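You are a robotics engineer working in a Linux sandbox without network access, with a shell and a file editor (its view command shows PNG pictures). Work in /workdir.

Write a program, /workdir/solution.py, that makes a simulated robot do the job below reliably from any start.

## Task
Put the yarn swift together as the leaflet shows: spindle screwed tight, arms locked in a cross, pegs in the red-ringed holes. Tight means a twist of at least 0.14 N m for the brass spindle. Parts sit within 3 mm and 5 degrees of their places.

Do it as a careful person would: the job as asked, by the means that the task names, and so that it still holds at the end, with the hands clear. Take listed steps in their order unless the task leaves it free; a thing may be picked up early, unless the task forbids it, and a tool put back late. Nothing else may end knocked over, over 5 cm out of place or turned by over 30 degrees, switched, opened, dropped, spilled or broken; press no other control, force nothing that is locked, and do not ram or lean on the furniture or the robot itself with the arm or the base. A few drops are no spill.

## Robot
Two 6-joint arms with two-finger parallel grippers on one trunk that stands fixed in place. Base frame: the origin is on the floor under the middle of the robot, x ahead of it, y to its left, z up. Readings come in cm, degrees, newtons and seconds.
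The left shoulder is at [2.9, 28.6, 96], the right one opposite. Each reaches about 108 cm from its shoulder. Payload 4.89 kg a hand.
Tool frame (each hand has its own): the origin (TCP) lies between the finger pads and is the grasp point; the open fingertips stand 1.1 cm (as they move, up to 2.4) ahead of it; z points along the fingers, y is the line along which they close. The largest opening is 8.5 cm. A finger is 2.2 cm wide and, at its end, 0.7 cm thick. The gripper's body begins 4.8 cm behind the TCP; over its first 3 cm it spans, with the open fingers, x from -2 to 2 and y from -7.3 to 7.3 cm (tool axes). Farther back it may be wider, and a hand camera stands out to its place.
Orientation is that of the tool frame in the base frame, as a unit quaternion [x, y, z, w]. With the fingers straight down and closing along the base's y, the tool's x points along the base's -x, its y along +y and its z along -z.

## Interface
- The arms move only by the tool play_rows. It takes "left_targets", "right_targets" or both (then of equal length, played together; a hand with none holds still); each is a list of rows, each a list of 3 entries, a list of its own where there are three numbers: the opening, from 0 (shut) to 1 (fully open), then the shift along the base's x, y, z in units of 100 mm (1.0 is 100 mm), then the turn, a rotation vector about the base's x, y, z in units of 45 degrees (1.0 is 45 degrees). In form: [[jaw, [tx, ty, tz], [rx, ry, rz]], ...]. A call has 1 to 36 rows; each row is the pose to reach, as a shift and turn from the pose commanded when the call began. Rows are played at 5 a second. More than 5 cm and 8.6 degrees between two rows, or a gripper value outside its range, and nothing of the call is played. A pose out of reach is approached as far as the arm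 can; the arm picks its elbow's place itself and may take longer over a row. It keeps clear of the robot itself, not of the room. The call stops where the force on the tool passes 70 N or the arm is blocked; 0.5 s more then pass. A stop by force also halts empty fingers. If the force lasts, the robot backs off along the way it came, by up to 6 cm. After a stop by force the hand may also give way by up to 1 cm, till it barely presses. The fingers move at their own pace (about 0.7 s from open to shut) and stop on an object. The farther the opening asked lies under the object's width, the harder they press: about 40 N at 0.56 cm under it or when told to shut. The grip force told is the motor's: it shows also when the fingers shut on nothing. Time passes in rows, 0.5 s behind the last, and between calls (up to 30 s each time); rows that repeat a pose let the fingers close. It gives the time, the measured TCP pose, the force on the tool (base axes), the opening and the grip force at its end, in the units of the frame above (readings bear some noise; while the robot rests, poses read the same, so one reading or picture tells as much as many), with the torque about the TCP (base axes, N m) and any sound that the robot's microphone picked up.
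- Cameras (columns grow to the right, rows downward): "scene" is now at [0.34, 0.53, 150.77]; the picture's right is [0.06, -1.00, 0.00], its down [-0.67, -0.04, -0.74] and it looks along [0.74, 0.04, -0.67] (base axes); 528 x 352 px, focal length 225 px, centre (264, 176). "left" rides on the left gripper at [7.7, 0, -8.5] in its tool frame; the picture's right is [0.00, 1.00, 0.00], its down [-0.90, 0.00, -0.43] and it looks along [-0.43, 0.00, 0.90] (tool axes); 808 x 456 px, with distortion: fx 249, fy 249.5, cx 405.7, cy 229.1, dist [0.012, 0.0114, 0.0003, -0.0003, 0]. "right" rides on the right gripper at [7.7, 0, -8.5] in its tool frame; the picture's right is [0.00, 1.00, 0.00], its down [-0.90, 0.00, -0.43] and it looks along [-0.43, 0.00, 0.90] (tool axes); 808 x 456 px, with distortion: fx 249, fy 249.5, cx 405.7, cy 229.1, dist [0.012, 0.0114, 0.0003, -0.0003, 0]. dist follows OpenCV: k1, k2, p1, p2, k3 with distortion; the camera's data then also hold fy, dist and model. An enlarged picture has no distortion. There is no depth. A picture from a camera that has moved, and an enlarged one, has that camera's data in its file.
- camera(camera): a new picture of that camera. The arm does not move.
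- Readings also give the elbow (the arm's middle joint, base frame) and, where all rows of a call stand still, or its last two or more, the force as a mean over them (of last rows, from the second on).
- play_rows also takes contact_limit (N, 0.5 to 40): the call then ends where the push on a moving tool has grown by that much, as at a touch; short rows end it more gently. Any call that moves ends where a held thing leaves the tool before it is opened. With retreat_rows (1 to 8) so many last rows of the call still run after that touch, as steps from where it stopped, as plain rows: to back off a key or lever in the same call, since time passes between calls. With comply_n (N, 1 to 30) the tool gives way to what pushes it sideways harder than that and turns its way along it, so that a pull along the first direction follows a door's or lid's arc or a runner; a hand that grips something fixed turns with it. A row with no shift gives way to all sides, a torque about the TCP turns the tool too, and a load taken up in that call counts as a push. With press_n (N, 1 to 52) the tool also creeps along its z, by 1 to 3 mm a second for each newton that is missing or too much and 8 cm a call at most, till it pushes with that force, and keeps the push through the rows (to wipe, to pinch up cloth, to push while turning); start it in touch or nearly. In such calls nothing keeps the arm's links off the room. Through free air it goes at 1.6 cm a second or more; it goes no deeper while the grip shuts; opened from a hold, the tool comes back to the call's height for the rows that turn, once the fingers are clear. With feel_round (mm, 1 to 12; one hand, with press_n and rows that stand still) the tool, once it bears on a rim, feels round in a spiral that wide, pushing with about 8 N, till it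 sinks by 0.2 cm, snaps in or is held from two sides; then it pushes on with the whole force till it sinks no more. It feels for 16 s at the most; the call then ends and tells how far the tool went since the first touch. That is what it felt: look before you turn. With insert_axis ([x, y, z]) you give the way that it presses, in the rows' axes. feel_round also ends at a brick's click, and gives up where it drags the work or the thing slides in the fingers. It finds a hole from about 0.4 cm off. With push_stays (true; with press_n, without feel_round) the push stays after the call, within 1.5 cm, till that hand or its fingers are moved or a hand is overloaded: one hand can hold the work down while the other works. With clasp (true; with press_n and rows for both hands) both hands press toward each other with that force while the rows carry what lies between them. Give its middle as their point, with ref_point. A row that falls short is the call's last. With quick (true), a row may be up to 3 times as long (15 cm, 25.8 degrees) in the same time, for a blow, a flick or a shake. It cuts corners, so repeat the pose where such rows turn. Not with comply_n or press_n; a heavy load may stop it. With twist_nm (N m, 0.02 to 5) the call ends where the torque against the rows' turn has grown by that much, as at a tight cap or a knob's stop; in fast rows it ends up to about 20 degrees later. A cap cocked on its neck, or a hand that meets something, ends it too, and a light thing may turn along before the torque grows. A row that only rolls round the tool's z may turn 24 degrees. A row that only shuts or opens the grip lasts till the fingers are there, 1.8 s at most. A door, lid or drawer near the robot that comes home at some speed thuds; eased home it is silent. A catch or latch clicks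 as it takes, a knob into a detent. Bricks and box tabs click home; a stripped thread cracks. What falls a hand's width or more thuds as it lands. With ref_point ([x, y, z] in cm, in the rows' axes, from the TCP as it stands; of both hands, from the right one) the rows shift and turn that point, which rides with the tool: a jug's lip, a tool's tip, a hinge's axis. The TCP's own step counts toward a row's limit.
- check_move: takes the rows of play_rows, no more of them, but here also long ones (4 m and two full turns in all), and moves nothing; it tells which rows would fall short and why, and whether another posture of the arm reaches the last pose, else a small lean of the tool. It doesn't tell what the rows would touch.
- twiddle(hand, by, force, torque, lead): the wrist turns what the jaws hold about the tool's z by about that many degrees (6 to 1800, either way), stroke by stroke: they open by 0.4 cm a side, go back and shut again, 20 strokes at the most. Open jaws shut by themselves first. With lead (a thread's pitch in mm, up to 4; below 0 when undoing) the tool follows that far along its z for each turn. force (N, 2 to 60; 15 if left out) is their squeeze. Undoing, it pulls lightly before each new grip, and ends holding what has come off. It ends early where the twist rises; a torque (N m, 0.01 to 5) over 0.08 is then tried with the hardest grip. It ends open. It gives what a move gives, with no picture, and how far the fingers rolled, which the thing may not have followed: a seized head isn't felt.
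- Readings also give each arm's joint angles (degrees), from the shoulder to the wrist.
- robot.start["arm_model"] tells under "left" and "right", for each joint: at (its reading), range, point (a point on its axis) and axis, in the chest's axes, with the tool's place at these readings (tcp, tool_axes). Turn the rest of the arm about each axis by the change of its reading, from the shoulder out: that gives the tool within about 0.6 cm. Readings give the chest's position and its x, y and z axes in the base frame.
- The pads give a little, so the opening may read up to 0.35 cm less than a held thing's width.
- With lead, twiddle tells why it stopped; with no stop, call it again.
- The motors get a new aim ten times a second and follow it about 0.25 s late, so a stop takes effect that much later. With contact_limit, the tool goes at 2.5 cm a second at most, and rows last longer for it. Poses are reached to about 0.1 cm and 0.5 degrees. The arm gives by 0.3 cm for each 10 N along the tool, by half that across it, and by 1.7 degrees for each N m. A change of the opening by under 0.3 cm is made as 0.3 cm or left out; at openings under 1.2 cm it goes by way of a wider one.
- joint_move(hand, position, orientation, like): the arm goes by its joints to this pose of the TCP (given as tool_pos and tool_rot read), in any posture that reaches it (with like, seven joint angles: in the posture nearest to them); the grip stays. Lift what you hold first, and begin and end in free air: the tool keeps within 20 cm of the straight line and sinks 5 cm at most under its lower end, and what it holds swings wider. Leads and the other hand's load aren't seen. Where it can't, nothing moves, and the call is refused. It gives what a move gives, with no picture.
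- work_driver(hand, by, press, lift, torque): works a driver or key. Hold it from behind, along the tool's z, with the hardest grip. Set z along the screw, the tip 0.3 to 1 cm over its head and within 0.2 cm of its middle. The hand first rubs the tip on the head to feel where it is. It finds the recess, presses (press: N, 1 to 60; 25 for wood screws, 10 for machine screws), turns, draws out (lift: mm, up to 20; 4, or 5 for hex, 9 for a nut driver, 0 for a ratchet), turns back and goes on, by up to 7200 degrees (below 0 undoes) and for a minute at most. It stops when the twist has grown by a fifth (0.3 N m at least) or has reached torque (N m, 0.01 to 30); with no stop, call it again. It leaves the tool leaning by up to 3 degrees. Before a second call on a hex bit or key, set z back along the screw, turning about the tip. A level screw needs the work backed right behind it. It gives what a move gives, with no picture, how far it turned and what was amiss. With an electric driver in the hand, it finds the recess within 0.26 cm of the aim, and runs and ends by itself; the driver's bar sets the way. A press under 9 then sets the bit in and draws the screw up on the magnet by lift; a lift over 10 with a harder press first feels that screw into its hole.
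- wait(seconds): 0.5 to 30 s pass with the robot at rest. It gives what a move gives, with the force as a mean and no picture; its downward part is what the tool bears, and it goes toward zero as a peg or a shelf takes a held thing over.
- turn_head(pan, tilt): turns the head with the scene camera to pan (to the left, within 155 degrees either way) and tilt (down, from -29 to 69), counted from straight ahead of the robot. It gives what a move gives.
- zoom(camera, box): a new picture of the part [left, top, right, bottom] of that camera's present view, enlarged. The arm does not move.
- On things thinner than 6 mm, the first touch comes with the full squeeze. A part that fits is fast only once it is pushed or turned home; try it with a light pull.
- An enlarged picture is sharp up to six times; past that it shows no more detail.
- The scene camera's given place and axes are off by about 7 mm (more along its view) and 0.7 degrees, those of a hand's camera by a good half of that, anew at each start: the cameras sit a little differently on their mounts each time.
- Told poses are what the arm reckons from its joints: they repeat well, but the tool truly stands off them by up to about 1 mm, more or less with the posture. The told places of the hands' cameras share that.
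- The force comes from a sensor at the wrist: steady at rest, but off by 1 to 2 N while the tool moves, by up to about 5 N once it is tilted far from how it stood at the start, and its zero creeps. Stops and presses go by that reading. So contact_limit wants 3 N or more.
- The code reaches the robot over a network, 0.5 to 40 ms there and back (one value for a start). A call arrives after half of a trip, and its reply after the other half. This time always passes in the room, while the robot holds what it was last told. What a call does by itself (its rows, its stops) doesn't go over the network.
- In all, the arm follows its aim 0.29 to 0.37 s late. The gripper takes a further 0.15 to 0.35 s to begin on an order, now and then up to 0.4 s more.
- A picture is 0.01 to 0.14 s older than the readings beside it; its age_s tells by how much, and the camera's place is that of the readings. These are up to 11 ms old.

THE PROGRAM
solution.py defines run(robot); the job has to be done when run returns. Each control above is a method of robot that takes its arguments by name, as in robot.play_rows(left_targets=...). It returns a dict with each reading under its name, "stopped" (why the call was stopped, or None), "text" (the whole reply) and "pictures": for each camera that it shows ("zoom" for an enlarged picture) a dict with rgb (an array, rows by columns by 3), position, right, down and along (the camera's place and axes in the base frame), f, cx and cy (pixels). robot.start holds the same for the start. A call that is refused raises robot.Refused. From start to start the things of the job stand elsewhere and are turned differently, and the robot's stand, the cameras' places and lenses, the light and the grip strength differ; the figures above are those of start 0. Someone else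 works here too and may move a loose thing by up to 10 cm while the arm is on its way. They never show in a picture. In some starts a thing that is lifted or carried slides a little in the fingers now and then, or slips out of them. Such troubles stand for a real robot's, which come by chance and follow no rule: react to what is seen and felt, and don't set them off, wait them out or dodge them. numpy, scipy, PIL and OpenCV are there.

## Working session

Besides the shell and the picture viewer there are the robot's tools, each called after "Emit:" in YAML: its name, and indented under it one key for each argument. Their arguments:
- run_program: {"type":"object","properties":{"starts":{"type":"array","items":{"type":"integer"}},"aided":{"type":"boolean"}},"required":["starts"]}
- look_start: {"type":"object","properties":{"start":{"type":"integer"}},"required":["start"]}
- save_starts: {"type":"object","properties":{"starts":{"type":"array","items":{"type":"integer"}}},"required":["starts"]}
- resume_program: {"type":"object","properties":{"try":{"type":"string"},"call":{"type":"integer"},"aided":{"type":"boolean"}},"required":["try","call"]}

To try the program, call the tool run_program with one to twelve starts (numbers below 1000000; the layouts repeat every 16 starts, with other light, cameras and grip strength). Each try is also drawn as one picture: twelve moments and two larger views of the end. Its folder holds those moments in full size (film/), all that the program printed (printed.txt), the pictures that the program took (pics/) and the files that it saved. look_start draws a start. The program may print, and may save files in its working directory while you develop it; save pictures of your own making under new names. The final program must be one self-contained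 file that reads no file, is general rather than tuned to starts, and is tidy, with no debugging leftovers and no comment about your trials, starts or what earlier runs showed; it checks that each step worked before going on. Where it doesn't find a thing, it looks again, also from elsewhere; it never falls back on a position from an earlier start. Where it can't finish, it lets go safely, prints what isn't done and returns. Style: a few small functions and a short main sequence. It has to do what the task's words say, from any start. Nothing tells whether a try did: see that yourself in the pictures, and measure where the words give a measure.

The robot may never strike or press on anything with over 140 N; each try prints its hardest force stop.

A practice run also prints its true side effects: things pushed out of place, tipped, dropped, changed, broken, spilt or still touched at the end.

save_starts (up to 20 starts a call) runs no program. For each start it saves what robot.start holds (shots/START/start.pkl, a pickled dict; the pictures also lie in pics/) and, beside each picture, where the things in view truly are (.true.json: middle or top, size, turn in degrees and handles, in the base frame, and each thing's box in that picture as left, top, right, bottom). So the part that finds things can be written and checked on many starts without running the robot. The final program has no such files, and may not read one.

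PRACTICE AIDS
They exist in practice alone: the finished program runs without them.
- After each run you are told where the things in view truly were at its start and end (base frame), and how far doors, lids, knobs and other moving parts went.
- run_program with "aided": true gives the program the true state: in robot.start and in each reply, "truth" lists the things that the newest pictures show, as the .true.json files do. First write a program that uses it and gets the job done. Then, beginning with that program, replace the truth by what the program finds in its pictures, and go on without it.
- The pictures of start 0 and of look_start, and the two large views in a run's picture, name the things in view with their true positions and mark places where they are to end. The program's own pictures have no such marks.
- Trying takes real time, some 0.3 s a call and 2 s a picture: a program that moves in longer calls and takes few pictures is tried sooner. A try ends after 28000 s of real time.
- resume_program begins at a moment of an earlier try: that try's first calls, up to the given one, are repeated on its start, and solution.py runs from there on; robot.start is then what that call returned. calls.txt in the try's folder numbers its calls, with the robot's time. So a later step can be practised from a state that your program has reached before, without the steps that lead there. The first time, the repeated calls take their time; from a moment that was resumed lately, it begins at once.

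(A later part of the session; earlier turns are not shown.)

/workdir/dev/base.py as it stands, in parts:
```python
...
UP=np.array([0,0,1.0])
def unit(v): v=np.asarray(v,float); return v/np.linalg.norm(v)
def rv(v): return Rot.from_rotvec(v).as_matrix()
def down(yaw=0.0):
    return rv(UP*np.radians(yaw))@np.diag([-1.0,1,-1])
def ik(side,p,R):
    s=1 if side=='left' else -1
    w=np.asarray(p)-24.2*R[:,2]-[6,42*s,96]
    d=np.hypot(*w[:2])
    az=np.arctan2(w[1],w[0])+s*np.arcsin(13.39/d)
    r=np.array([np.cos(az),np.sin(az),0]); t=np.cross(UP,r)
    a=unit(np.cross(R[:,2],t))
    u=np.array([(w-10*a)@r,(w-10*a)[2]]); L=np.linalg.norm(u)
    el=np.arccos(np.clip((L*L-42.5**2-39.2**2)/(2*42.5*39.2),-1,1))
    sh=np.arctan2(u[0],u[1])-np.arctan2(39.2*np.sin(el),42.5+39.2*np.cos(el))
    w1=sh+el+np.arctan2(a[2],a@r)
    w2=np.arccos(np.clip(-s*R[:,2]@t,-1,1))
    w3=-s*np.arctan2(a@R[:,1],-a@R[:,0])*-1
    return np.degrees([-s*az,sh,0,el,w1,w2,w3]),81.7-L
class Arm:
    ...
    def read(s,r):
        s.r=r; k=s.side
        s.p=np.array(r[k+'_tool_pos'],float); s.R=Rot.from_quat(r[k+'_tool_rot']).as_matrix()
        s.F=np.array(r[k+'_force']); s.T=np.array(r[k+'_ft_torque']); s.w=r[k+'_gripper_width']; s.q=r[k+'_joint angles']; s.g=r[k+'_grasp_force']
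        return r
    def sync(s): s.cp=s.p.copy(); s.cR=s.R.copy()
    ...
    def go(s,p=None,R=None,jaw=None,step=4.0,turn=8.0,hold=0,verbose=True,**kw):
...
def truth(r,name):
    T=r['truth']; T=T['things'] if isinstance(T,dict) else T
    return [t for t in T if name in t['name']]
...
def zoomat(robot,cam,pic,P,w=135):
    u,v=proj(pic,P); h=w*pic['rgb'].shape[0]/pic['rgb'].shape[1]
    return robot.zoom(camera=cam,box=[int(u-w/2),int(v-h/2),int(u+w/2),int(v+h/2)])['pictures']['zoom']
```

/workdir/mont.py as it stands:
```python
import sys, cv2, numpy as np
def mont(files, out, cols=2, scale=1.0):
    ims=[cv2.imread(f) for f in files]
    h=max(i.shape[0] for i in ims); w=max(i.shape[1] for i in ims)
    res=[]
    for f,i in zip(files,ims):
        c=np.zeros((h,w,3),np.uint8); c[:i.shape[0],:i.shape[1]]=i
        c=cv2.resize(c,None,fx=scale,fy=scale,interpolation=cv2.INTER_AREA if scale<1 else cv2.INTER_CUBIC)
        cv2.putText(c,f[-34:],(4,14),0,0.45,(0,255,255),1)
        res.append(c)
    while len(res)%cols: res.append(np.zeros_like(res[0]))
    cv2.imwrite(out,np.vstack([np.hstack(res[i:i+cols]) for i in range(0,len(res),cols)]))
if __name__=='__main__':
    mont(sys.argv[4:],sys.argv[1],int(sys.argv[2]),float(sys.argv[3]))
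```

View /workdir/v/b.png

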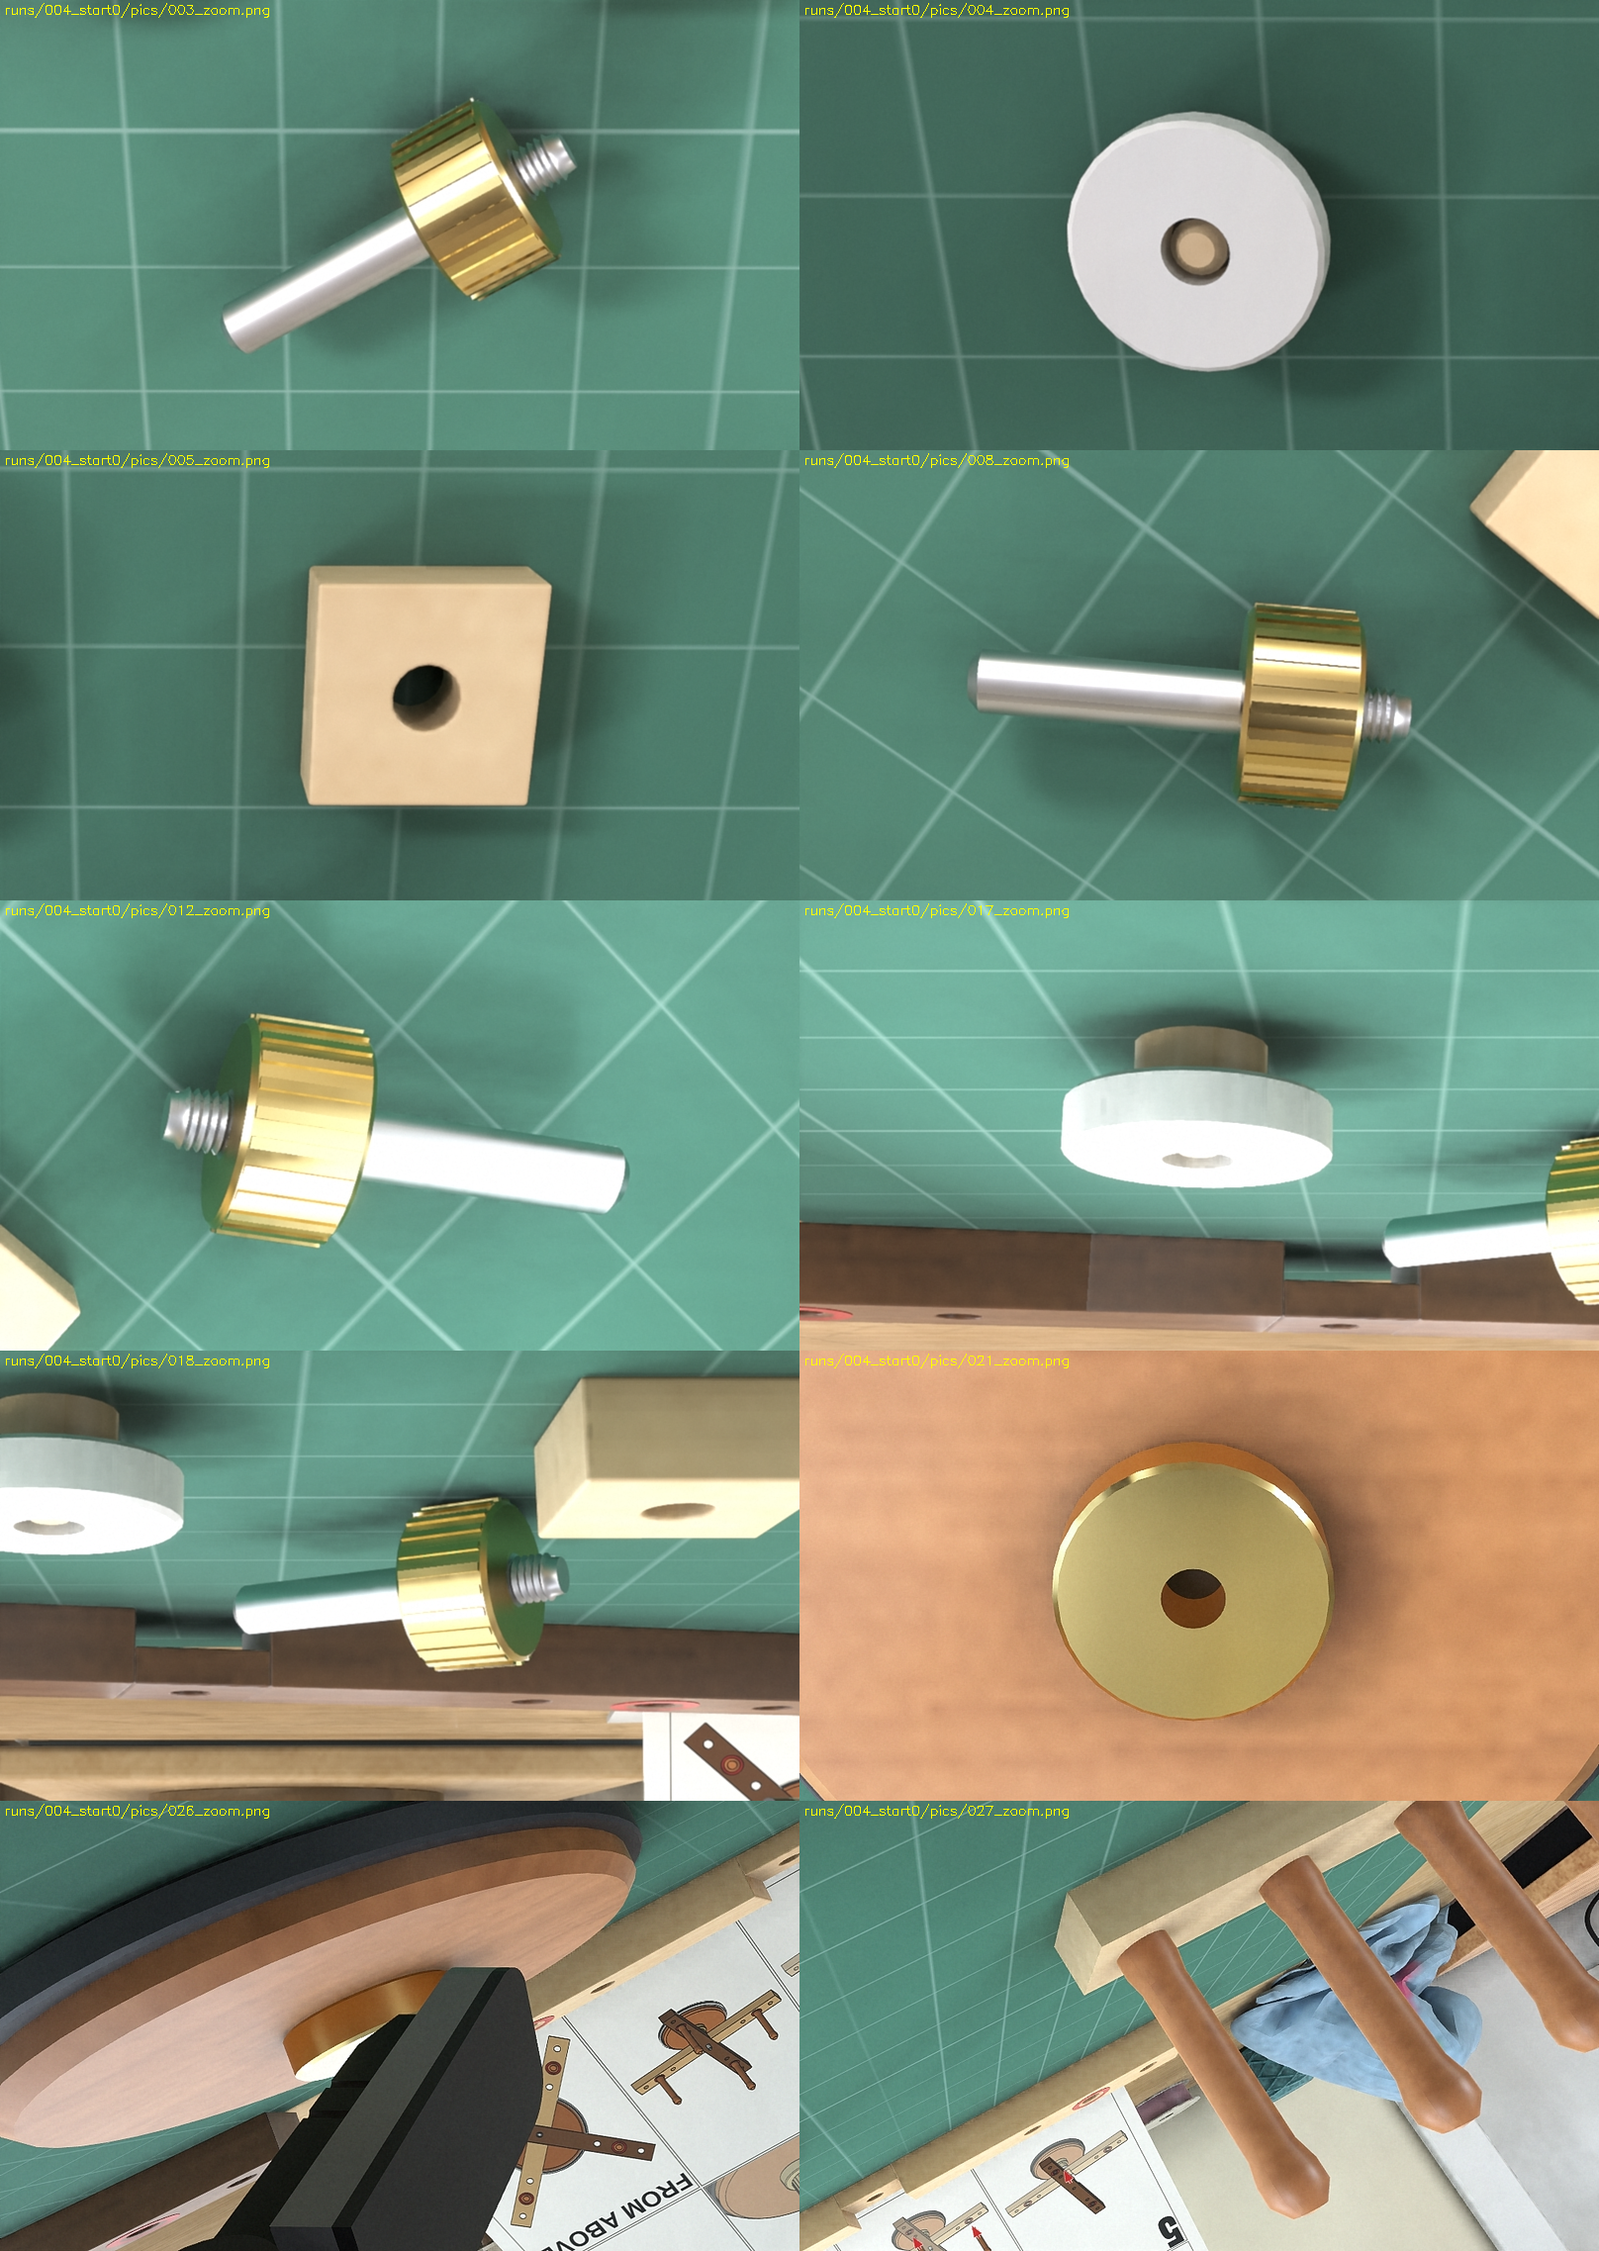

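```bash
cd /workdir; sed -i 's/w3=-s\*np.arctan2(a@R\[:,1\],-a@R\[:,0\])\*-1/w3=-s*np.arctan2(a@R[:,1],-a@R[:,0])/' dev/base.py; cat > dev/tools.py <<'E'
import json, cv2, numpy as np
def load(path):
    path=path[:-4] if path.endswith('.png') else path
    p=json.load(open(path+'.json'))
    for k in ('position','right','down','along','dist'):
        if k in p: p[k]=np.array(p[k],float)
    p['rgb']=cv2.imread(path+'.png')[:,:,::-1].copy(); return p
def bp(p,uv,z):
    uv=np.asarray(uv,float); d=p['along']+((uv[...,0]-p['cx'])/p['f'])[...,None]*p['right']+((uv[...,1]-p['cy'])/p.get('fy',p['f']))[...,None]*p['down']
    return p['position']+d*((z-p['position'][2])/d[...,2])[...,None]
E
python3 - <<'E'
import sys; sys.path.insert(0,'dev')
from tools import *
np.set_printoptions(precision=2,suppress=True)
d='runs/004_start0/pics/'
p=load(d+'008_zoom'); print(p['f'],p['cx'],p['cy'])
o=np.array([808,455])
for n,a,b in [('pin dia',(1100,662),(1097,726)),('knob dia',(1320,613),(1302,813)),('stub dia',(1400,697),(1396,748)),('total',(979,687),(1427,727)),('pin len',(979,687),(1262,710)),('knob len',(1269,610),(1372,618))]:
    A,B=bp(p,np.array(a)-o,76.5),bp(p,np.array(b)-o,76.5); print(n,A,B,np.linalg.norm(A-B))
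p=load(d+'021_zoom'); o=np.array([808,1365])
for n,a,b in [('boss',(1064,1613),(1348,1613)),('hole',(1173,1615),(1239,1615))]:
    A,B=bp(p,np.array(a)-o,78.1),bp(p,np.array(b)-o,78.1); print(n,A,B,np.linalg.norm(A-B))
p=load(d+'004_zoom'); o=np.array([808,0])
for n,a,b in [('ring',(1079,245),(1339,255)),('hole',(1173,252),(1243,256))]:
    A,B=bp(p,np.array(a)-o,76.7),bp(p,np.array(b)-o,76.7); print(n,A,B,np.linalg.norm(A-B))
p=load(d+'005_zoom'); o=np.array([0,455])
for n,a,b in [('block',(321,590),(557,590)),('block',(321,590),(313,813)),('hole',(397,706),(466,706))]:
    A,B=bp(p,np.array(a)-o,76.7),bp(p,np.array(b)-o,76.7); print(n,A,B,np.linalg.norm(A-B))
p=load('runs/003_start0/pics/008_zoom'); o=np.array([0,1365])
P=bp(p,np.array([(110,1614),(174,1611),(238,1608),(571,1591),(637,1588),(703,1585)])-o,76.9); print(P, np.linalg.norm(P-P.mean(0),axis=1))
for n,a,b in [('hole',(562,1591),(581,1591)),('ring',(616,1589),(659,1587)),('notch',(376,1600),(438,1596))]:
    A,B=bp(p,np.array(a)-o,76.9),bp(p,np.array(b)-o,76.9); print(n,A,B,np.linalg.norm(A-B))
E
```

```text
1491.6 417.0 478.9
pin dia [ 84.07 -24.72  76.5 ] [ 84.84 -24.23  76.5 ] 0.9116442375175893
knob dia [ 81.73 -22.74  76.5 ] [ 84.13 -21.15  76.5 ] 2.8794249229407813
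stub dia [ 81.97 -21.13  76.5 ] [ 82.57 -20.7   76.5 ] 0.7366276615951912
total [ 85.36 -25.85  76.5 ] [ 82.07 -20.55  76.5 ] 6.236965609119043
pin len [ 85.36 -25.85  76.5 ] [ 83.27 -22.54  76.5 ] 3.9193234873828295
knob len [ 82.11 -23.31  76.5 ] [ 81.35 -22.14  76.5 ] 1.397855183471376
boss [81.75  0.96 78.1 ] [81.75  4.76 78.1 ] 3.7996552909371584
hole [81.78  2.41 78.1 ] [81.78  3.3  78.1 ] 0.8835735561868836
ring [ 77.67 -30.32  76.7 ] [ 77.81 -26.77  76.7 ] 3.5523965098422754
hole [ 77.77 -29.05  76.7 ] [ 77.82 -28.09  76.7 ] 0.9566137535452326
block [ 76.19 -21.78  76.7 ] [ 76.19 -18.66  76.7 ] 3.1250984976898506
block [ 76.19 -21.78  76.7 ] [ 79.31 -21.75  76.7 ] 3.11842391138293
hole [ 77.76 -20.67  76.7 ] [ 77.76 -19.72  76.7 ] 0.945170337730724
[[99.   -3.46 76.9 ]
 [98.75  0.08 76.9 ]
 [98.5   3.59 76.9 ]
 [97.1  21.69 76.9 ]
 [96.85 25.23 76.9 ]
 [96.61 28.76 76.9 ]] [16.15 12.61  9.08  9.07 12.62 16.15]
hole [97.1 21.2 76.9] [97.1  22.22 76.9 ] 1.0237817711404626
ring [96.93 24.1  76.9 ] [96.77 26.41 76.9 ] 2.3086638131700634
notch [97.84 11.14 76.9 ] [97.51 14.51 76.9 ] 3.3830541113798067
```

```bash
cd /workdir; cat > dev/t2.py <<'E'
def frame(z,x):
    z=unit(z); x=unit(np.asarray(x,float)-z*(z@x)); return np.c_[x,np.cross(z,x),z]
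def snap(robot,cam,P=None,w=135):
    pic=robot.camera(camera=cam)['pictures'][cam]
    if P is not None: zoomat(robot,cam,pic,P,w)
    return pic
def show(robot,name):
    r=robot.camera(camera='scene'); print([(t['name'],t['centre'],t['tilt'],t['yaw']) for t in truth(r,name)])
    return r
def run(robot):
    L,R=Arm(robot,'left'),Arm(robot,'right')
    u=np.array([np.cos(np.radians(-58)),np.sin(np.radians(-58)),0])
    K=np.array([83.4,-23.3,76.5])-1.5*u
    Rg=frame(-UP,-u)
    R.go(K+[0,0,8],Rg,jaw=0.55)
    R.go(K+[0,0,1.15],step=1.5,contact_limit=8)
    R.go(jaw=0.0,hold=3)
    R.go(K+[0,0,8],step=2)
    snap(robot,'right',R.p-UP*1.15,200)
    H=np.array([70,-8,88.]); u=unit([0,1,1]); zg=unit([0,1,-1])
    R.go(H-1.15*zg,frame(zg,-u),step=3,turn=6)
    Rt=frame(-u,[-1,0,0])
    L.go(H+u*10,Rt,jaw=0.35)
    snap(robot,'left',H+u*2,200); snap(robot,'right',H+u*1,200)
    L.go(H+u*3.9,step=1.5,contact_limit=8)
    snap(robot,'left',H+u*2,200); snap(robot,'right',H+u*1,200)
    r=L.go(jaw=0,hold=3); print(r['right_force'],r['right_ft_torque'])
    snap(robot,'scene',H,88)
    R.go(jaw=0.55,hold=3)
    R.go(R.cp-zg*8)
    snap(robot,'left',H,200); snap(robot,'right',H+u*1,135)
    F=np.array([81.5,3,78.1])
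    L.go(F+UP*(3.9+1.6+2),down(0),step=3,turn=6)
    R.go(F+[-3,-10,5],frame([0.3,1,-0.7],UP*-1)@np.diag([-1,-1,1.]))
    snap(robot,'left',F+UP*1,200); snap(robot,'right',F+UP*2,200)
    L.go(F+UP*(3.9+0.8),step=0.3,contact_limit=4)
    snap(robot,'right',F+UP*2,135)
    r=L.go(hold=5,press_n=8,feel_round=4); print(r['text'])
    snap(robot,'right',F+UP*2,135); show(robot,'spindle')
    r=L.read(robot.twiddle(hand='left',by=360,lead=1.25,force=15,torque=0.05)); print(r['text'])
    snap(robot,'right',F+UP*2,135); show(robot,'spindle')
E
cat dev/base.py dev/t2.py > solution.py
```

```text
(no output)
```

Emit:
run_program:
  starts: [0]
  aided: true

```text
start 0: the program ran to its end; ended at 72 s after 43 calls; force stops 0; side effects: none; picture: runs/005_start0/film.png
truly, at the start (base frame, cm): bearing ring middle [77.5, -28.5, 76.3], turned -90.0 degrees; pale swift arm middle [96.9, 12.9, 76.0], turned -85.0 degrees; dark swift arm middle [94.5, -27.2, 76.0], turned 77.0 degrees; yarn peg middle [76.5, 38.0, 80.3], turned -90.0 degrees; yarn peg middle [76.5, 33.2, 80.3], turned -90.0 degrees; yarn peg middle [76.5, 28.4, 80.3], turned -90.0 degrees; yarn peg middle [76.5, 23.6, 80.3], turned -90.0 degrees; brass spindle middle [83.4, -23.3, 76.5], turned -53.0 degrees; swift foot middle [81.5, 3.0, 76.6], turned -90.0 degrees
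truly, at the end (base frame, cm): pale swift arm middle [96.9, 12.9, 76.0], turned -85.0 degrees; dark swift arm middle [94.5, -27.2, 76.0], turned 77.0 degrees; yarn peg middle [76.5, 33.2, 80.3], turned -90.0 degrees; yarn peg middle [76.5, 28.4, 80.3], turned -90.0 degrees; yarn peg middle [76.5, 23.6, 80.3], turned -90.0 degrees; brass spindle middle [81.5, 3.0, 81.0], turned -90.0 degrees; swift foot middle [81.5, 3.0, 76.6], turned -90.0 degrees; yarn swift project board middle [81.5, 3.0, 75.4], turned -90.0 degrees; yarn swift leaflet middle [115.2, 10.3, 87.3], turned -80.0 degrees
03 -0.01  0.76] rot err [-0.11  0.   -0.11] F [ 0.8 -0.8  0.4] T [ 0.02 -0.03  0.02] w 0.87 g 40.1 stop stopped in row 9 (left hand): the force on the tool changed by as much as was asked; the commanded pose now lies on the row's line, as far along as the tool got
left t 40.7 p [81.5   2.99 83.55] err [-0.03  0.   -0.01] rot err [-0.12 -0.46  0.12] F [ 1.5 -1.   1.2] T [ 0.02 -0.02  0.02] w 0.87 g 40.1 stop stopped in row 6 (left hand): it sank and bears again, or is held from two sides; the commanded pose is now the measured one
t: 40.7
left_tool_pos: [81.5, 2.99, 83.55]
left_tool_rot: [0.0, 1.0, -0.002, 0.004]
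left_force: [1.5, -1.0, 1.2]
left_mean force: [-1.71, -0.02, 8.25]
left_ft_torque: [0.02, -0.02, 0.02]
left_gripper_width: 0.87
left_grasp_force: 40.1
left_joint angles: [18.3, 58.0, 0.0, 48.1, 106.7, 90.0, 18.2]
left_elbow: [40.01, 30.0, 118.5]
right_tool_pos: [78.51, -6.99, 83.08]
right_tool_rot: [0.707, 0.527, 0.378, -0.281]
right_force: [-1.8, -3.9, 0.3]
right_mean force: [-1.72, -3.7, 0.35]
right_ft_torque: [0.14, -0.11, -0.03]
right_gripper_width: 4.64
right_grasp_force: 0.0
right_joint angles: [2.0, 51.5, 0.0, 89.0, 166.0, 38.1, 121.2]
right_elbow: [39.2, -40.09, 122.49]
left joints allow a turn about the tool's z of: [190.0, -150.0]
the left tool went since the first touch: [-0.02, 0.0, 0.0]
chest position: [0.0, -0.0, 96.0]
chest axes: [[1.0, 0.0, 0.0], [0.0, 1.0, 0.0], [0.0, 0.0, 1.0]]
head pan, tilt: [3.4, 42.1]
stopped in row 6 (left hand): it sank and bears again, or is held from two sides; the commanded pose is now the measured one
[('brass spindle', [81.5, 3.0, 81.2], 0, -91.0)]
t: 72.3
left_tool_pos: [81.47, 3.0, 83.39]
left_tool_rot: [0.0, 1.0, -0.001, 0.01]
left_force: [0.1, -0.2, 0.0]
left_mean force: [0.05, -0.22, -0.02]
left_ft_torque: [0.03, 0.0, 0.03]
left_gripper_width: 1.48
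left_grasp_force: 0.1
left_joint angles: [18.3, 57.7, 0.0, 49.0, 107.8, 90.2, 18.3]
left_elbow: [39.89, 30.0, 118.69]
right_tool_pos: [78.52, -7.0, 83.08]
right_tool_rot: [0.708, 0.527, 0.378, -0.281]
right_force: [-1.6, -4.0, 0.5]
right_mean force: [-1.7, -3.79, 0.46]
right_ft_torque: [0.12, -0.09, 0.0]
right_gripper_width: 4.64
right_grasp_force: 0.1
right_joint angles: [2.0, 51.5, 0.0, 89.0, 166.0, 38.1, 121.2]
right_elbow: [39.2, -40.09, 122.49]
chest position: [0.0, -0.0, 96.0]
chest axes: [[1.0, 0.0, 0.0], [0.0, 1.0, 0.0], [0.0, 0.0, 1.0]]
head pan, tilt: [3.4, 42.1]
fingers rolled: 360.0
strokes: 4
[('brass spindle', [81.5, 3.0, 81.0], 0, -90.0)]
```

```bash
cd /workdir; grep "^left t\|^right t\|^\[" runs/005_start0/printed.txt | cut -c1-170; ls runs/005_start0/pics/*.png | xargs -n1 basename | tr '\n' ' '; python3 mont.py v/b.png 3 0.66 $(ls runs/005_start0/pics/*zoom.png)
```

```text
right t 2.5 p [ 82.58 -22.02  84.51] err [-0.03  0.01  0.01] rot err [ 0.01  0.26 -0.15] F [-0.1 -0.5 -0.1] T [ 0.09 -0.03  0.02] w 4.71 g 0.1 stop None
right t 5.9 p [ 82.66 -22.05  77.69] err [ 0.05 -0.02  0.04] rot err [0. 0. 0.] F [-1.  -1.   0.7] T [ 0.15 -0.16  0.04] w 4.71 g 0.1 stop None
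right t 7.7 p [ 82.67 -22.05  77.65] err [ 0.06 -0.02  0.  ] rot err [0. 0. 0.] F [-0.7 -0.5  0.7] T [ 0.08 -0.14  0.03] w 2.77 g 39.5 stop None
right t 9.1 p [ 82.64 -22.07  84.52] err [ 0.03 -0.04  0.02] rot err [0. 0. 0.] F [-0.2  0.5 -1.4] T [-0.05 -0.02 -0.02] w 2.77 g 39.4 stop None
right t 15.0 p [69.95 -8.8  88.76] err [-0.05  0.01 -0.05] rot err [ 0.15 -0.07 -0.03] F [ 0.  -3.2 -0.5] T [0.17 0.02 0.03] w 2.77 g 39.9 stop None
left t 17.1 p [69.99 -0.89 95.08] err [-0.01  0.04  0.01] rot err [ 0.44  0.17 -0.19] F [ 0.1 -1.5  1.4] T [ 0.34 -0.02  0.02] w 3.0 g 0.1 stop None
left t 20.2 p [70.02 -5.23 90.74] err [ 0.02  0.01 -0.02] rot err [-0.03  0.17 -0.19] F [ 0.2 -1.9  2. ] T [ 0.45  0.   -0.03] w 3.0 g 0.0 stop None
left t 22.3 p [70.02 -5.24 90.74] err [ 0.02  0.   -0.02] rot err [-0.03  0.17 -0.19] F [ 0.4 -2.3  2.1] T [ 0.39  0.01 -0.03] w 0.87 g 40.0 stop None
[-1.6, -2.1, -0.7] [0.1, -0.16, -0.15]
right t 24.4 p [69.97 -8.8  88.81] err [-0.03  0.01 -0.  ] rot err [ 0.26  0.03 -0.07] F [-1.4 -2.6  0.4] T [ 0.13 -0.15 -0.14] w 4.64 g 0.1 stop None
right t 25.6 p [ 70.01 -14.51  94.49] err [ 0.01 -0.04  0.02] rot err [ 0.15 -0.01 -0.18] F [-1.4 -2.3  0.3] T [ 0.11 -0.12 -0.14] w 4.64 g 0.2 stop None
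left t 27.9 p [81.53  2.98 85.58] err [ 0.03 -0.02 -0.02] rot err [ 0.    0.11 -0.11] F [-0.2 -0.1 -0.1] T [ 0.01 -0.01  0.01] w 0.87 g 39.4 stop None
right t 33.4 p [78.49 -7.01 83.09] err [-0.01 -0.01 -0.01] rot err [ 0.04 -0.08  0.07] F [-2.  -3.6  1.2] T [ 0.01 -0.1  -0.05] w 4.64 g 0.1 stop None
left t 35.8 p [81.53  2.99 83.56] err [ 0.03 -0.01  0.76] rot err [-0.11  0.   -0.11] F [ 0.8 -0.8  0.4] T [ 0.02 -0.03  0.02] w 0.87 g 40.1 stop stopped in row 9 (left h
left t 40.7 p [81.5   2.99 83.55] err [-0.03  0.   -0.01] rot err [-0.12 -0.46  0.12] F [ 1.5 -1.   1.2] T [ 0.02 -0.02  0.02] w 0.87 g 40.1 stop stopped in row 6 (left h
[('brass spindle', [81.5, 3.0, 81.2], 0, -91.0)]
[('brass spindle', [81.5, 3.0, 81.0], 0, -90.0)]
000_left.png 000_right.png 000_scene.png 006_right.png 007_zoom.png 011_left.png 012_zoom.png 013_right.png 014_zoom.png 017_left.png 018_zoom.png 019_right.png 020_zoom.png 022_scene.png 023_zoom.png 026_left.png 027_zoom.png 028_right.png 029_zoom.png 034_left.png 035_zoom.png 036_right.png 037_zoom.png 039_right.png 040_zoom.png 043_right.png 044_zoom.png 045_scene.png 048_right.png 049_zoom.png 050_scene.png 
```

View /workdir/v/b.png

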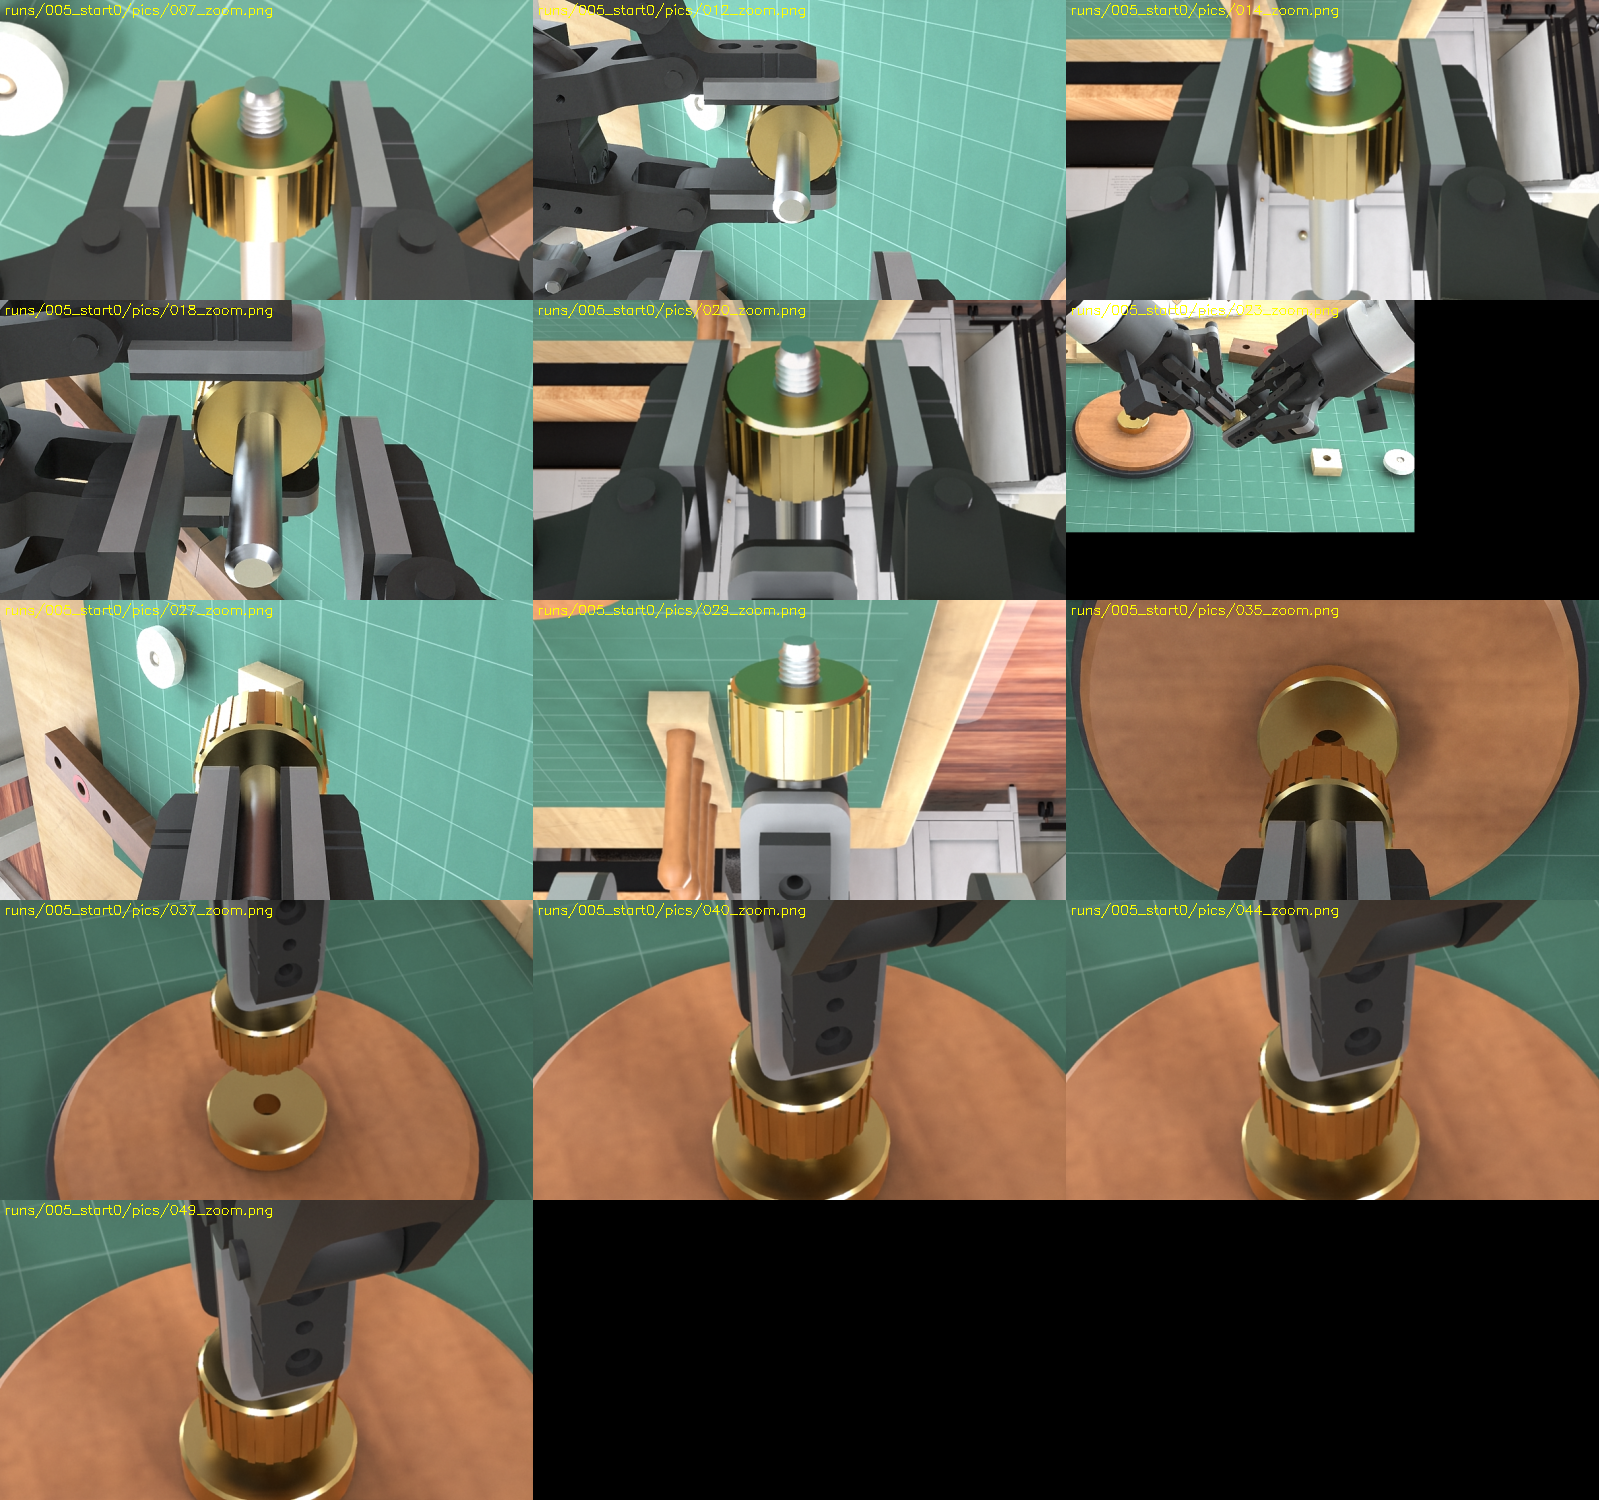

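```bash
cd /workdir; tail -3 runs/005_start0/calls.txt; cat >> dev/base.py <<'E'
def frame(z,x):
    z=unit(z); x=unit(np.asarray(x,float)-z*(z@x)); return np.c_[x,np.cross(z,x),z]
def snap(robot,cam,P=None,w=135):
    pic=robot.camera(camera=cam)['pictures'][cam]
    if P is not None: return zoomat(robot,cam,pic,P,w)
    return pic
def show(robot,name='',cam='scene'):
    r=robot.camera(camera=cam); print('[T]',[(t['name'],t['centre'],t['tilt'],t['yaw']) for t in truth(r,name)])
    return r
def brief(r):
    print('[R]',r['stopped'],{k:v for k,v in r.items() if k not in ('text','stopped','truth','pictures','chest position','chest axes','head pan, tilt') and not any(s in k for s in ('elbow','joint','_rot'))})
E
cat > dev/t3.py <<'E'
def run(robot):
    r=robot.wait(seconds=0.5); robot.start=r
    L,R=Arm(robot,'left'),Arm(robot,'right'); R.jaw=0.55
    F=np.array([81.5,3,78.1])
    R.go(F+[-3,-11,2],frame([0.3,1,-0.25],UP))
    L.go(jaw=0.45,hold=2)
    L.go(F+UP*3.3,down(0),step=1,contact_limit=5)
    snap(robot,'right',F+UP*1,135)
    for i in range(6):
        r=L.read(robot.twiddle(hand='left',by=540,lead=1.25,force=20,torque=0.2)); brief(r); L.sync()
        snap(robot,'right',F+UP*1,135); show(robot,'s')
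        if r['stopped']: break
E
cat dev/base.py dev/t3.py > solution.py
```

```text
41 72.3 s camera
42 72.3 s zoom
43 72.3 s camera
```

Emit:
resume_program:
  try: "005_start0"
  call: 43
  aided: true

```text
start 0: the program ran to its end; ended at 228 s after 22 calls; force stops 0; side effects: none; picture: runs/006_start0/film.png
truly, at the start (base frame, cm): bearing ring middle [77.5, -28.5, 76.3], turned -90.0 degrees; pale swift arm middle [96.9, 12.9, 76.0], turned -85.0 degrees; dark swift arm middle [94.5, -27.2, 76.0], turned 77.0 degrees; yarn peg middle [76.5, 38.0, 80.3], turned -90.0 degrees; yarn peg middle [76.5, 33.2, 80.3], turned -90.0 degrees; yarn peg middle [76.5, 28.4, 80.3], turned -90.0 degrees; yarn peg middle [76.5, 23.6, 80.3], turned -90.0 degrees; brass spindle middle [83.4, -23.3, 76.5], turned -53.0 degrees; swift foot middle [81.5, 3.0, 76.6], turned -90.0 degrees
truly, at the end (base frame, cm): bearing ring middle [77.5, -28.5, 76.3], turned -90.0 degrees; pale swift arm middle [96.9, 12.9, 76.0], turned -85.0 degrees; dark swift arm middle [94.5, -27.2, 76.0], turned 77.0 degrees; yarn peg middle [76.5, 38.0, 80.3], turned -90.0 degrees; yarn peg middle [76.5, 33.2, 80.3], turned -90.0 degrees; yarn peg middle [76.5, 28.4, 80.3], turned -90.0 degrees; yarn peg middle [76.5, 23.6, 80.3], turned -90.0 degrees; brass spindle middle [81.5, 3.0, 80.4], turned -80.0 degrees; swift foot middle [81.5, 3.0, 76.6], turned -90.0 degrees; yarn swift project board middle [81.5, 3.0, 75.4], turned -90.0 degrees; yarn swift leaflet middle [115.2, 10.3, 87.3], turned -80.0 degrees
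], 'right_mean force': [-1.97, -4.17, 0.98], 'right_ft_torque': [-0.09, -0.04, -0.07], 'right_gripper_width': 4.64, 'right_grasp_force': 0.1, 'the right forearm leant on something, up to 10 N': '', 'hardest press of base, trunk or arm so far': '33 N', 'stops so far': 1, 'fingers rolled': 540.0, 'strokes': 5}
[T] [('pale swift arm', [96.9, 12.9, 76.0], 0, -85.0), ('dark swift arm', [94.5, -27.2, 76.0], 0, 77.0), ('brass spindle', [81.5, 3.0, 80.7], 0, -90.0), ('swift foot', [81.5, 3.0, 76.6], 0, -90.0), ('yarn swift project board', [81.5, 3.0, 75.4], 0, -90.0), ('yarn swift leaflet', [115.2, 10.3, 87.3], 0, -80.0)]
[R] None {'t': 203.1, 'left_tool_pos': [81.5, 2.98, 80.77], 'left_force': [0.1, 0.0, 0.5], 'left_mean force': [0.25, -0.13, 0.37], 'left_ft_torque': [0.01, 0.01, 0.02], 'left_gripper_width': 4.22, 'left_grasp_force': 0.1, 'right_tool_pos': [78.73, -7.84, 80.93], 'right_force': [-1.8, -4.2, 1.1], 'right_mean force': [-1.98, -4.19, 1.12], 'right_ft_torque': [-0.13, -0.02, -0.04], 'right_gripper_width': 4.64, 'right_grasp_force': 0.1, 'the right forearm leant on something, up to 9 N': '', 'hardest press of base, trunk or arm so far': '33 N', 'stops so far': 1, 'fingers rolled': 540.0, 'strokes': 5}
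[T] [('pale swift arm', [96.9, 12.9, 76.0], 0, -85.0), ('dark swift arm', [94.5, -27.2, 76.0], 0, 77.0), ('brass spindle', [81.5, 3.0, 80.5], 0, 91.0), ('swift foot', [81.5, 3.0, 76.6], 0, -90.0), ('yarn swift project board', [81.5, 3.0, 75.4], 0, -90.0), ('yarn swift leaflet', [115.2, 10.3, 87.3], 0, -80.0)]
[R] the twist at the wrist rose to the torque asked for {'t': 228.4, 'left_tool_pos': [81.47, 2.99, 80.78], 'left_force': [-0.2, 0.1, -0.2], 'left_mean force': [0.36, 0.12, -0.31], 'left_ft_torque': [0.0, -0.02, 0.01], 'left_gripper_width': 4.14, 'left_grasp_force': 0.1, 'right_tool_pos': [78.73, -7.84, 80.93], 'right_force': [-2.0, -4.0, 1.2], 'right_mean force': [-2.0, -4.11, 1.2], 'right_ft_torque': [-0.14, -0.02, -0.08], 'right_gripper_width': 4.64, 'right_grasp_force': 0.0, 'the right forearm leant on something, up to 10 N': '', 'hardest press of base, trunk or arm so far': '33 N', 'stops so far': 1, 'fingers rolled': 171.0, 'strokes': 4}
[T] [('pale swift arm', [96.9, 12.9, 76.0], 0, -85.0), ('dark swift arm', [94.5, -27.2, 76.0], 0, 77.0), ('brass spindle', [81.5, 3.0, 80.4], 0, -80.0), ('swift foot', [81.5, 3.0, 76.6], 0, -90.0), ('yarn swift project board', [81.5, 3.0, 75.4], 0, -90.0), ('yarn swift leaflet', [115.2, 10.3, 87.3], 0, -80.0)]
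```

```bash
cd /workdir; grep "^left t\|^right t" runs/006_start0/printed.txt | cut -c1-270; cat runs/006_start0/calls.txt | tail -4; python3 mont.py v/b.png 3 0.6 $(ls runs/006_start0/pics/*zoom.png | tail -5) $(ls runs/006_start0/pics/*scene.png | tail -1)
```

```text
right t 74.8 p [78.74 -7.82 80.9 ] err [0.24 0.18 0.8 ] rot err [-2.52  0.75 -0.2 ] F [-1.8 -3.8  1.1] T [-0.13 -0.03 -0.05] w 4.64 g 0.1 stop stopped in row 3 (right hand): the arm was blocked (forearm on something outside); the commanded pose is now the measured one
left t 76.4 p [81.46  3.03 83.37] err [-0.01  0.03 -0.04] rot err [0. 0. 0.] F [ 0.1 -0.2  0. ] T [0.04 0.   0.01] w 3.88 g 0.0 stop None
left t 77.9 p [81.43  3.04 81.32] err [-0.07  0.04 -0.08] rot err [-0.23 -0.23  0.  ] F [-0.1  0.   0. ] T [ 0.02 -0.02  0.01] w 3.88 g 0.1 stop None
62 228.4 s twiddle
63 228.4 s camera
64 228.4 s zoom
65 228.4 s camera
```

View /workdir/v/b.png

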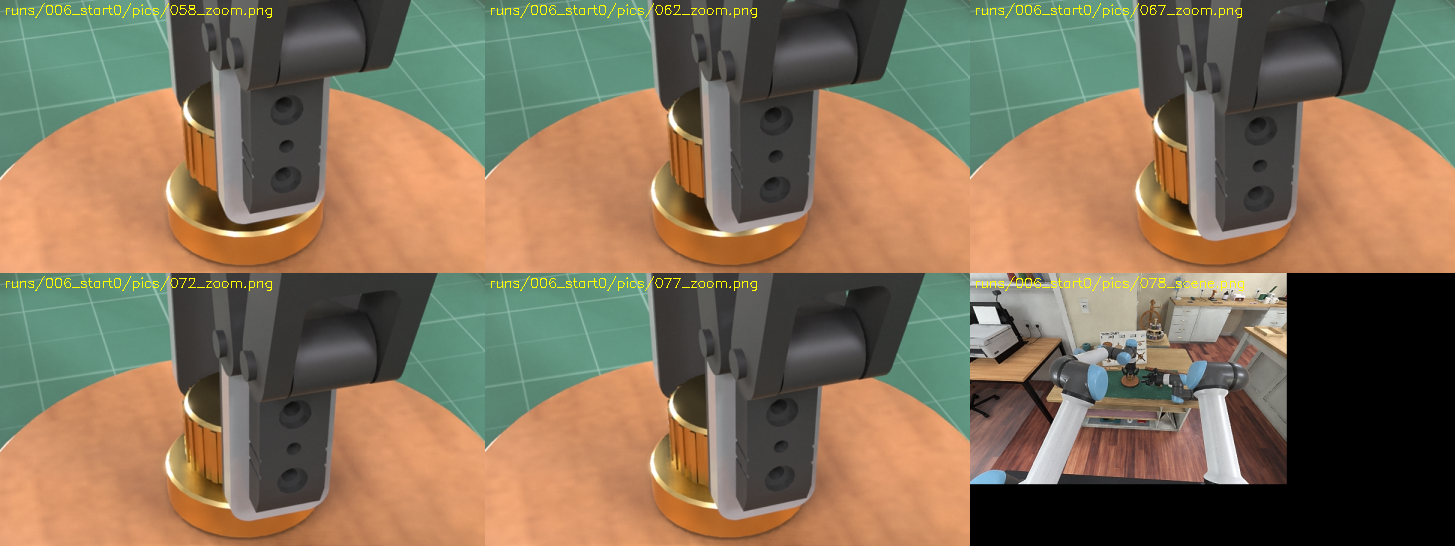

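```bash
cd /workdir; grep -o "'brass spindle', \[[^]]*\], 0, [-0-9.]*" runs/006_start0/printed.txt; cat > dev/t4.py <<'E'
def run(robot):
    r=robot.wait(seconds=0.5); robot.start=r
    L,R=Arm(robot,'left'),Arm(robot,'right'); R.jaw=0.55; L.jaw=0.5
    F=np.array([81.5,3,0])
    R.go(R.p+[0,-8,10]); L.go(L.p+UP*8); L.go([72,25,98])
    # ring
    R.go([77.5,-28.5,86],down(0),jaw=0.65)
    snap(robot,'right',[77.5,-28.5,76.7])
    R.go([77.5,-28.5,78.1],step=1.5)
    R.go(jaw=0,hold=3); snap(robot,'right',[77.5,-28.5,76.7],160)
    R.go([77.5,-28.5,88],step=2)
    R.go(F+UP*87); snap(robot,'right',R.p-UP*1.4,160)
    R.go(F+UP*86.0); snap(robot,'right',R.p-UP*1.4,160)
    r=R.go(F+UP*81.7,step=0.4,contact_limit=4); snap(robot,'right',R.p-UP*1.4,160)
    if r['stopped'] and R.p[2]>83:
        r=R.go(hold=5,press_n=8,feel_round=4); brief(r)
        r=R.go(F*0+[*R.p[:2],81.7],step=0.4,contact_limit=4)
    R.go(jaw=0.6,hold=3); R.go(R.cp+UP*7); snap(robot,'right',F+UP*81,160); show(robot,'ring','right')
    R.go([70,-25,95])
    # pale arm
    C=np.array([96.9,12.9,76.9]); d=np.array([np.cos(np.radians(-85)),np.sin(np.radians(-85)),0])
    G=C-7*d
    Rg=frame(-UP,d); Rg=rv(Rg[:,1]*np.radians(0))@Rg
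    for tilt in (0,10,20,30): print(tilt, ik('left',G,rv(Rg[:,1]*np.radians(tilt))@Rg), ik('left',G,rv(Rg[:,1]*np.radians(-tilt))@Rg))
    for tilt in (0,10,20,30): print(tilt, ik('left',C-12*d,rv(Rg[:,1]*np.radians(tilt))@Rg))
E
cat dev/base.py dev/t4.py > solution.py
```

```text
'brass spindle', [81.5, 3.0, 80.8], 0, 90.0
'brass spindle', [81.5, 3.0, 80.7], 0, -90.0
'brass spindle', [81.5, 3.0, 80.5], 0, 91.0
'brass spindle', [81.5, 3.0, 80.4], 0, -80.0
```

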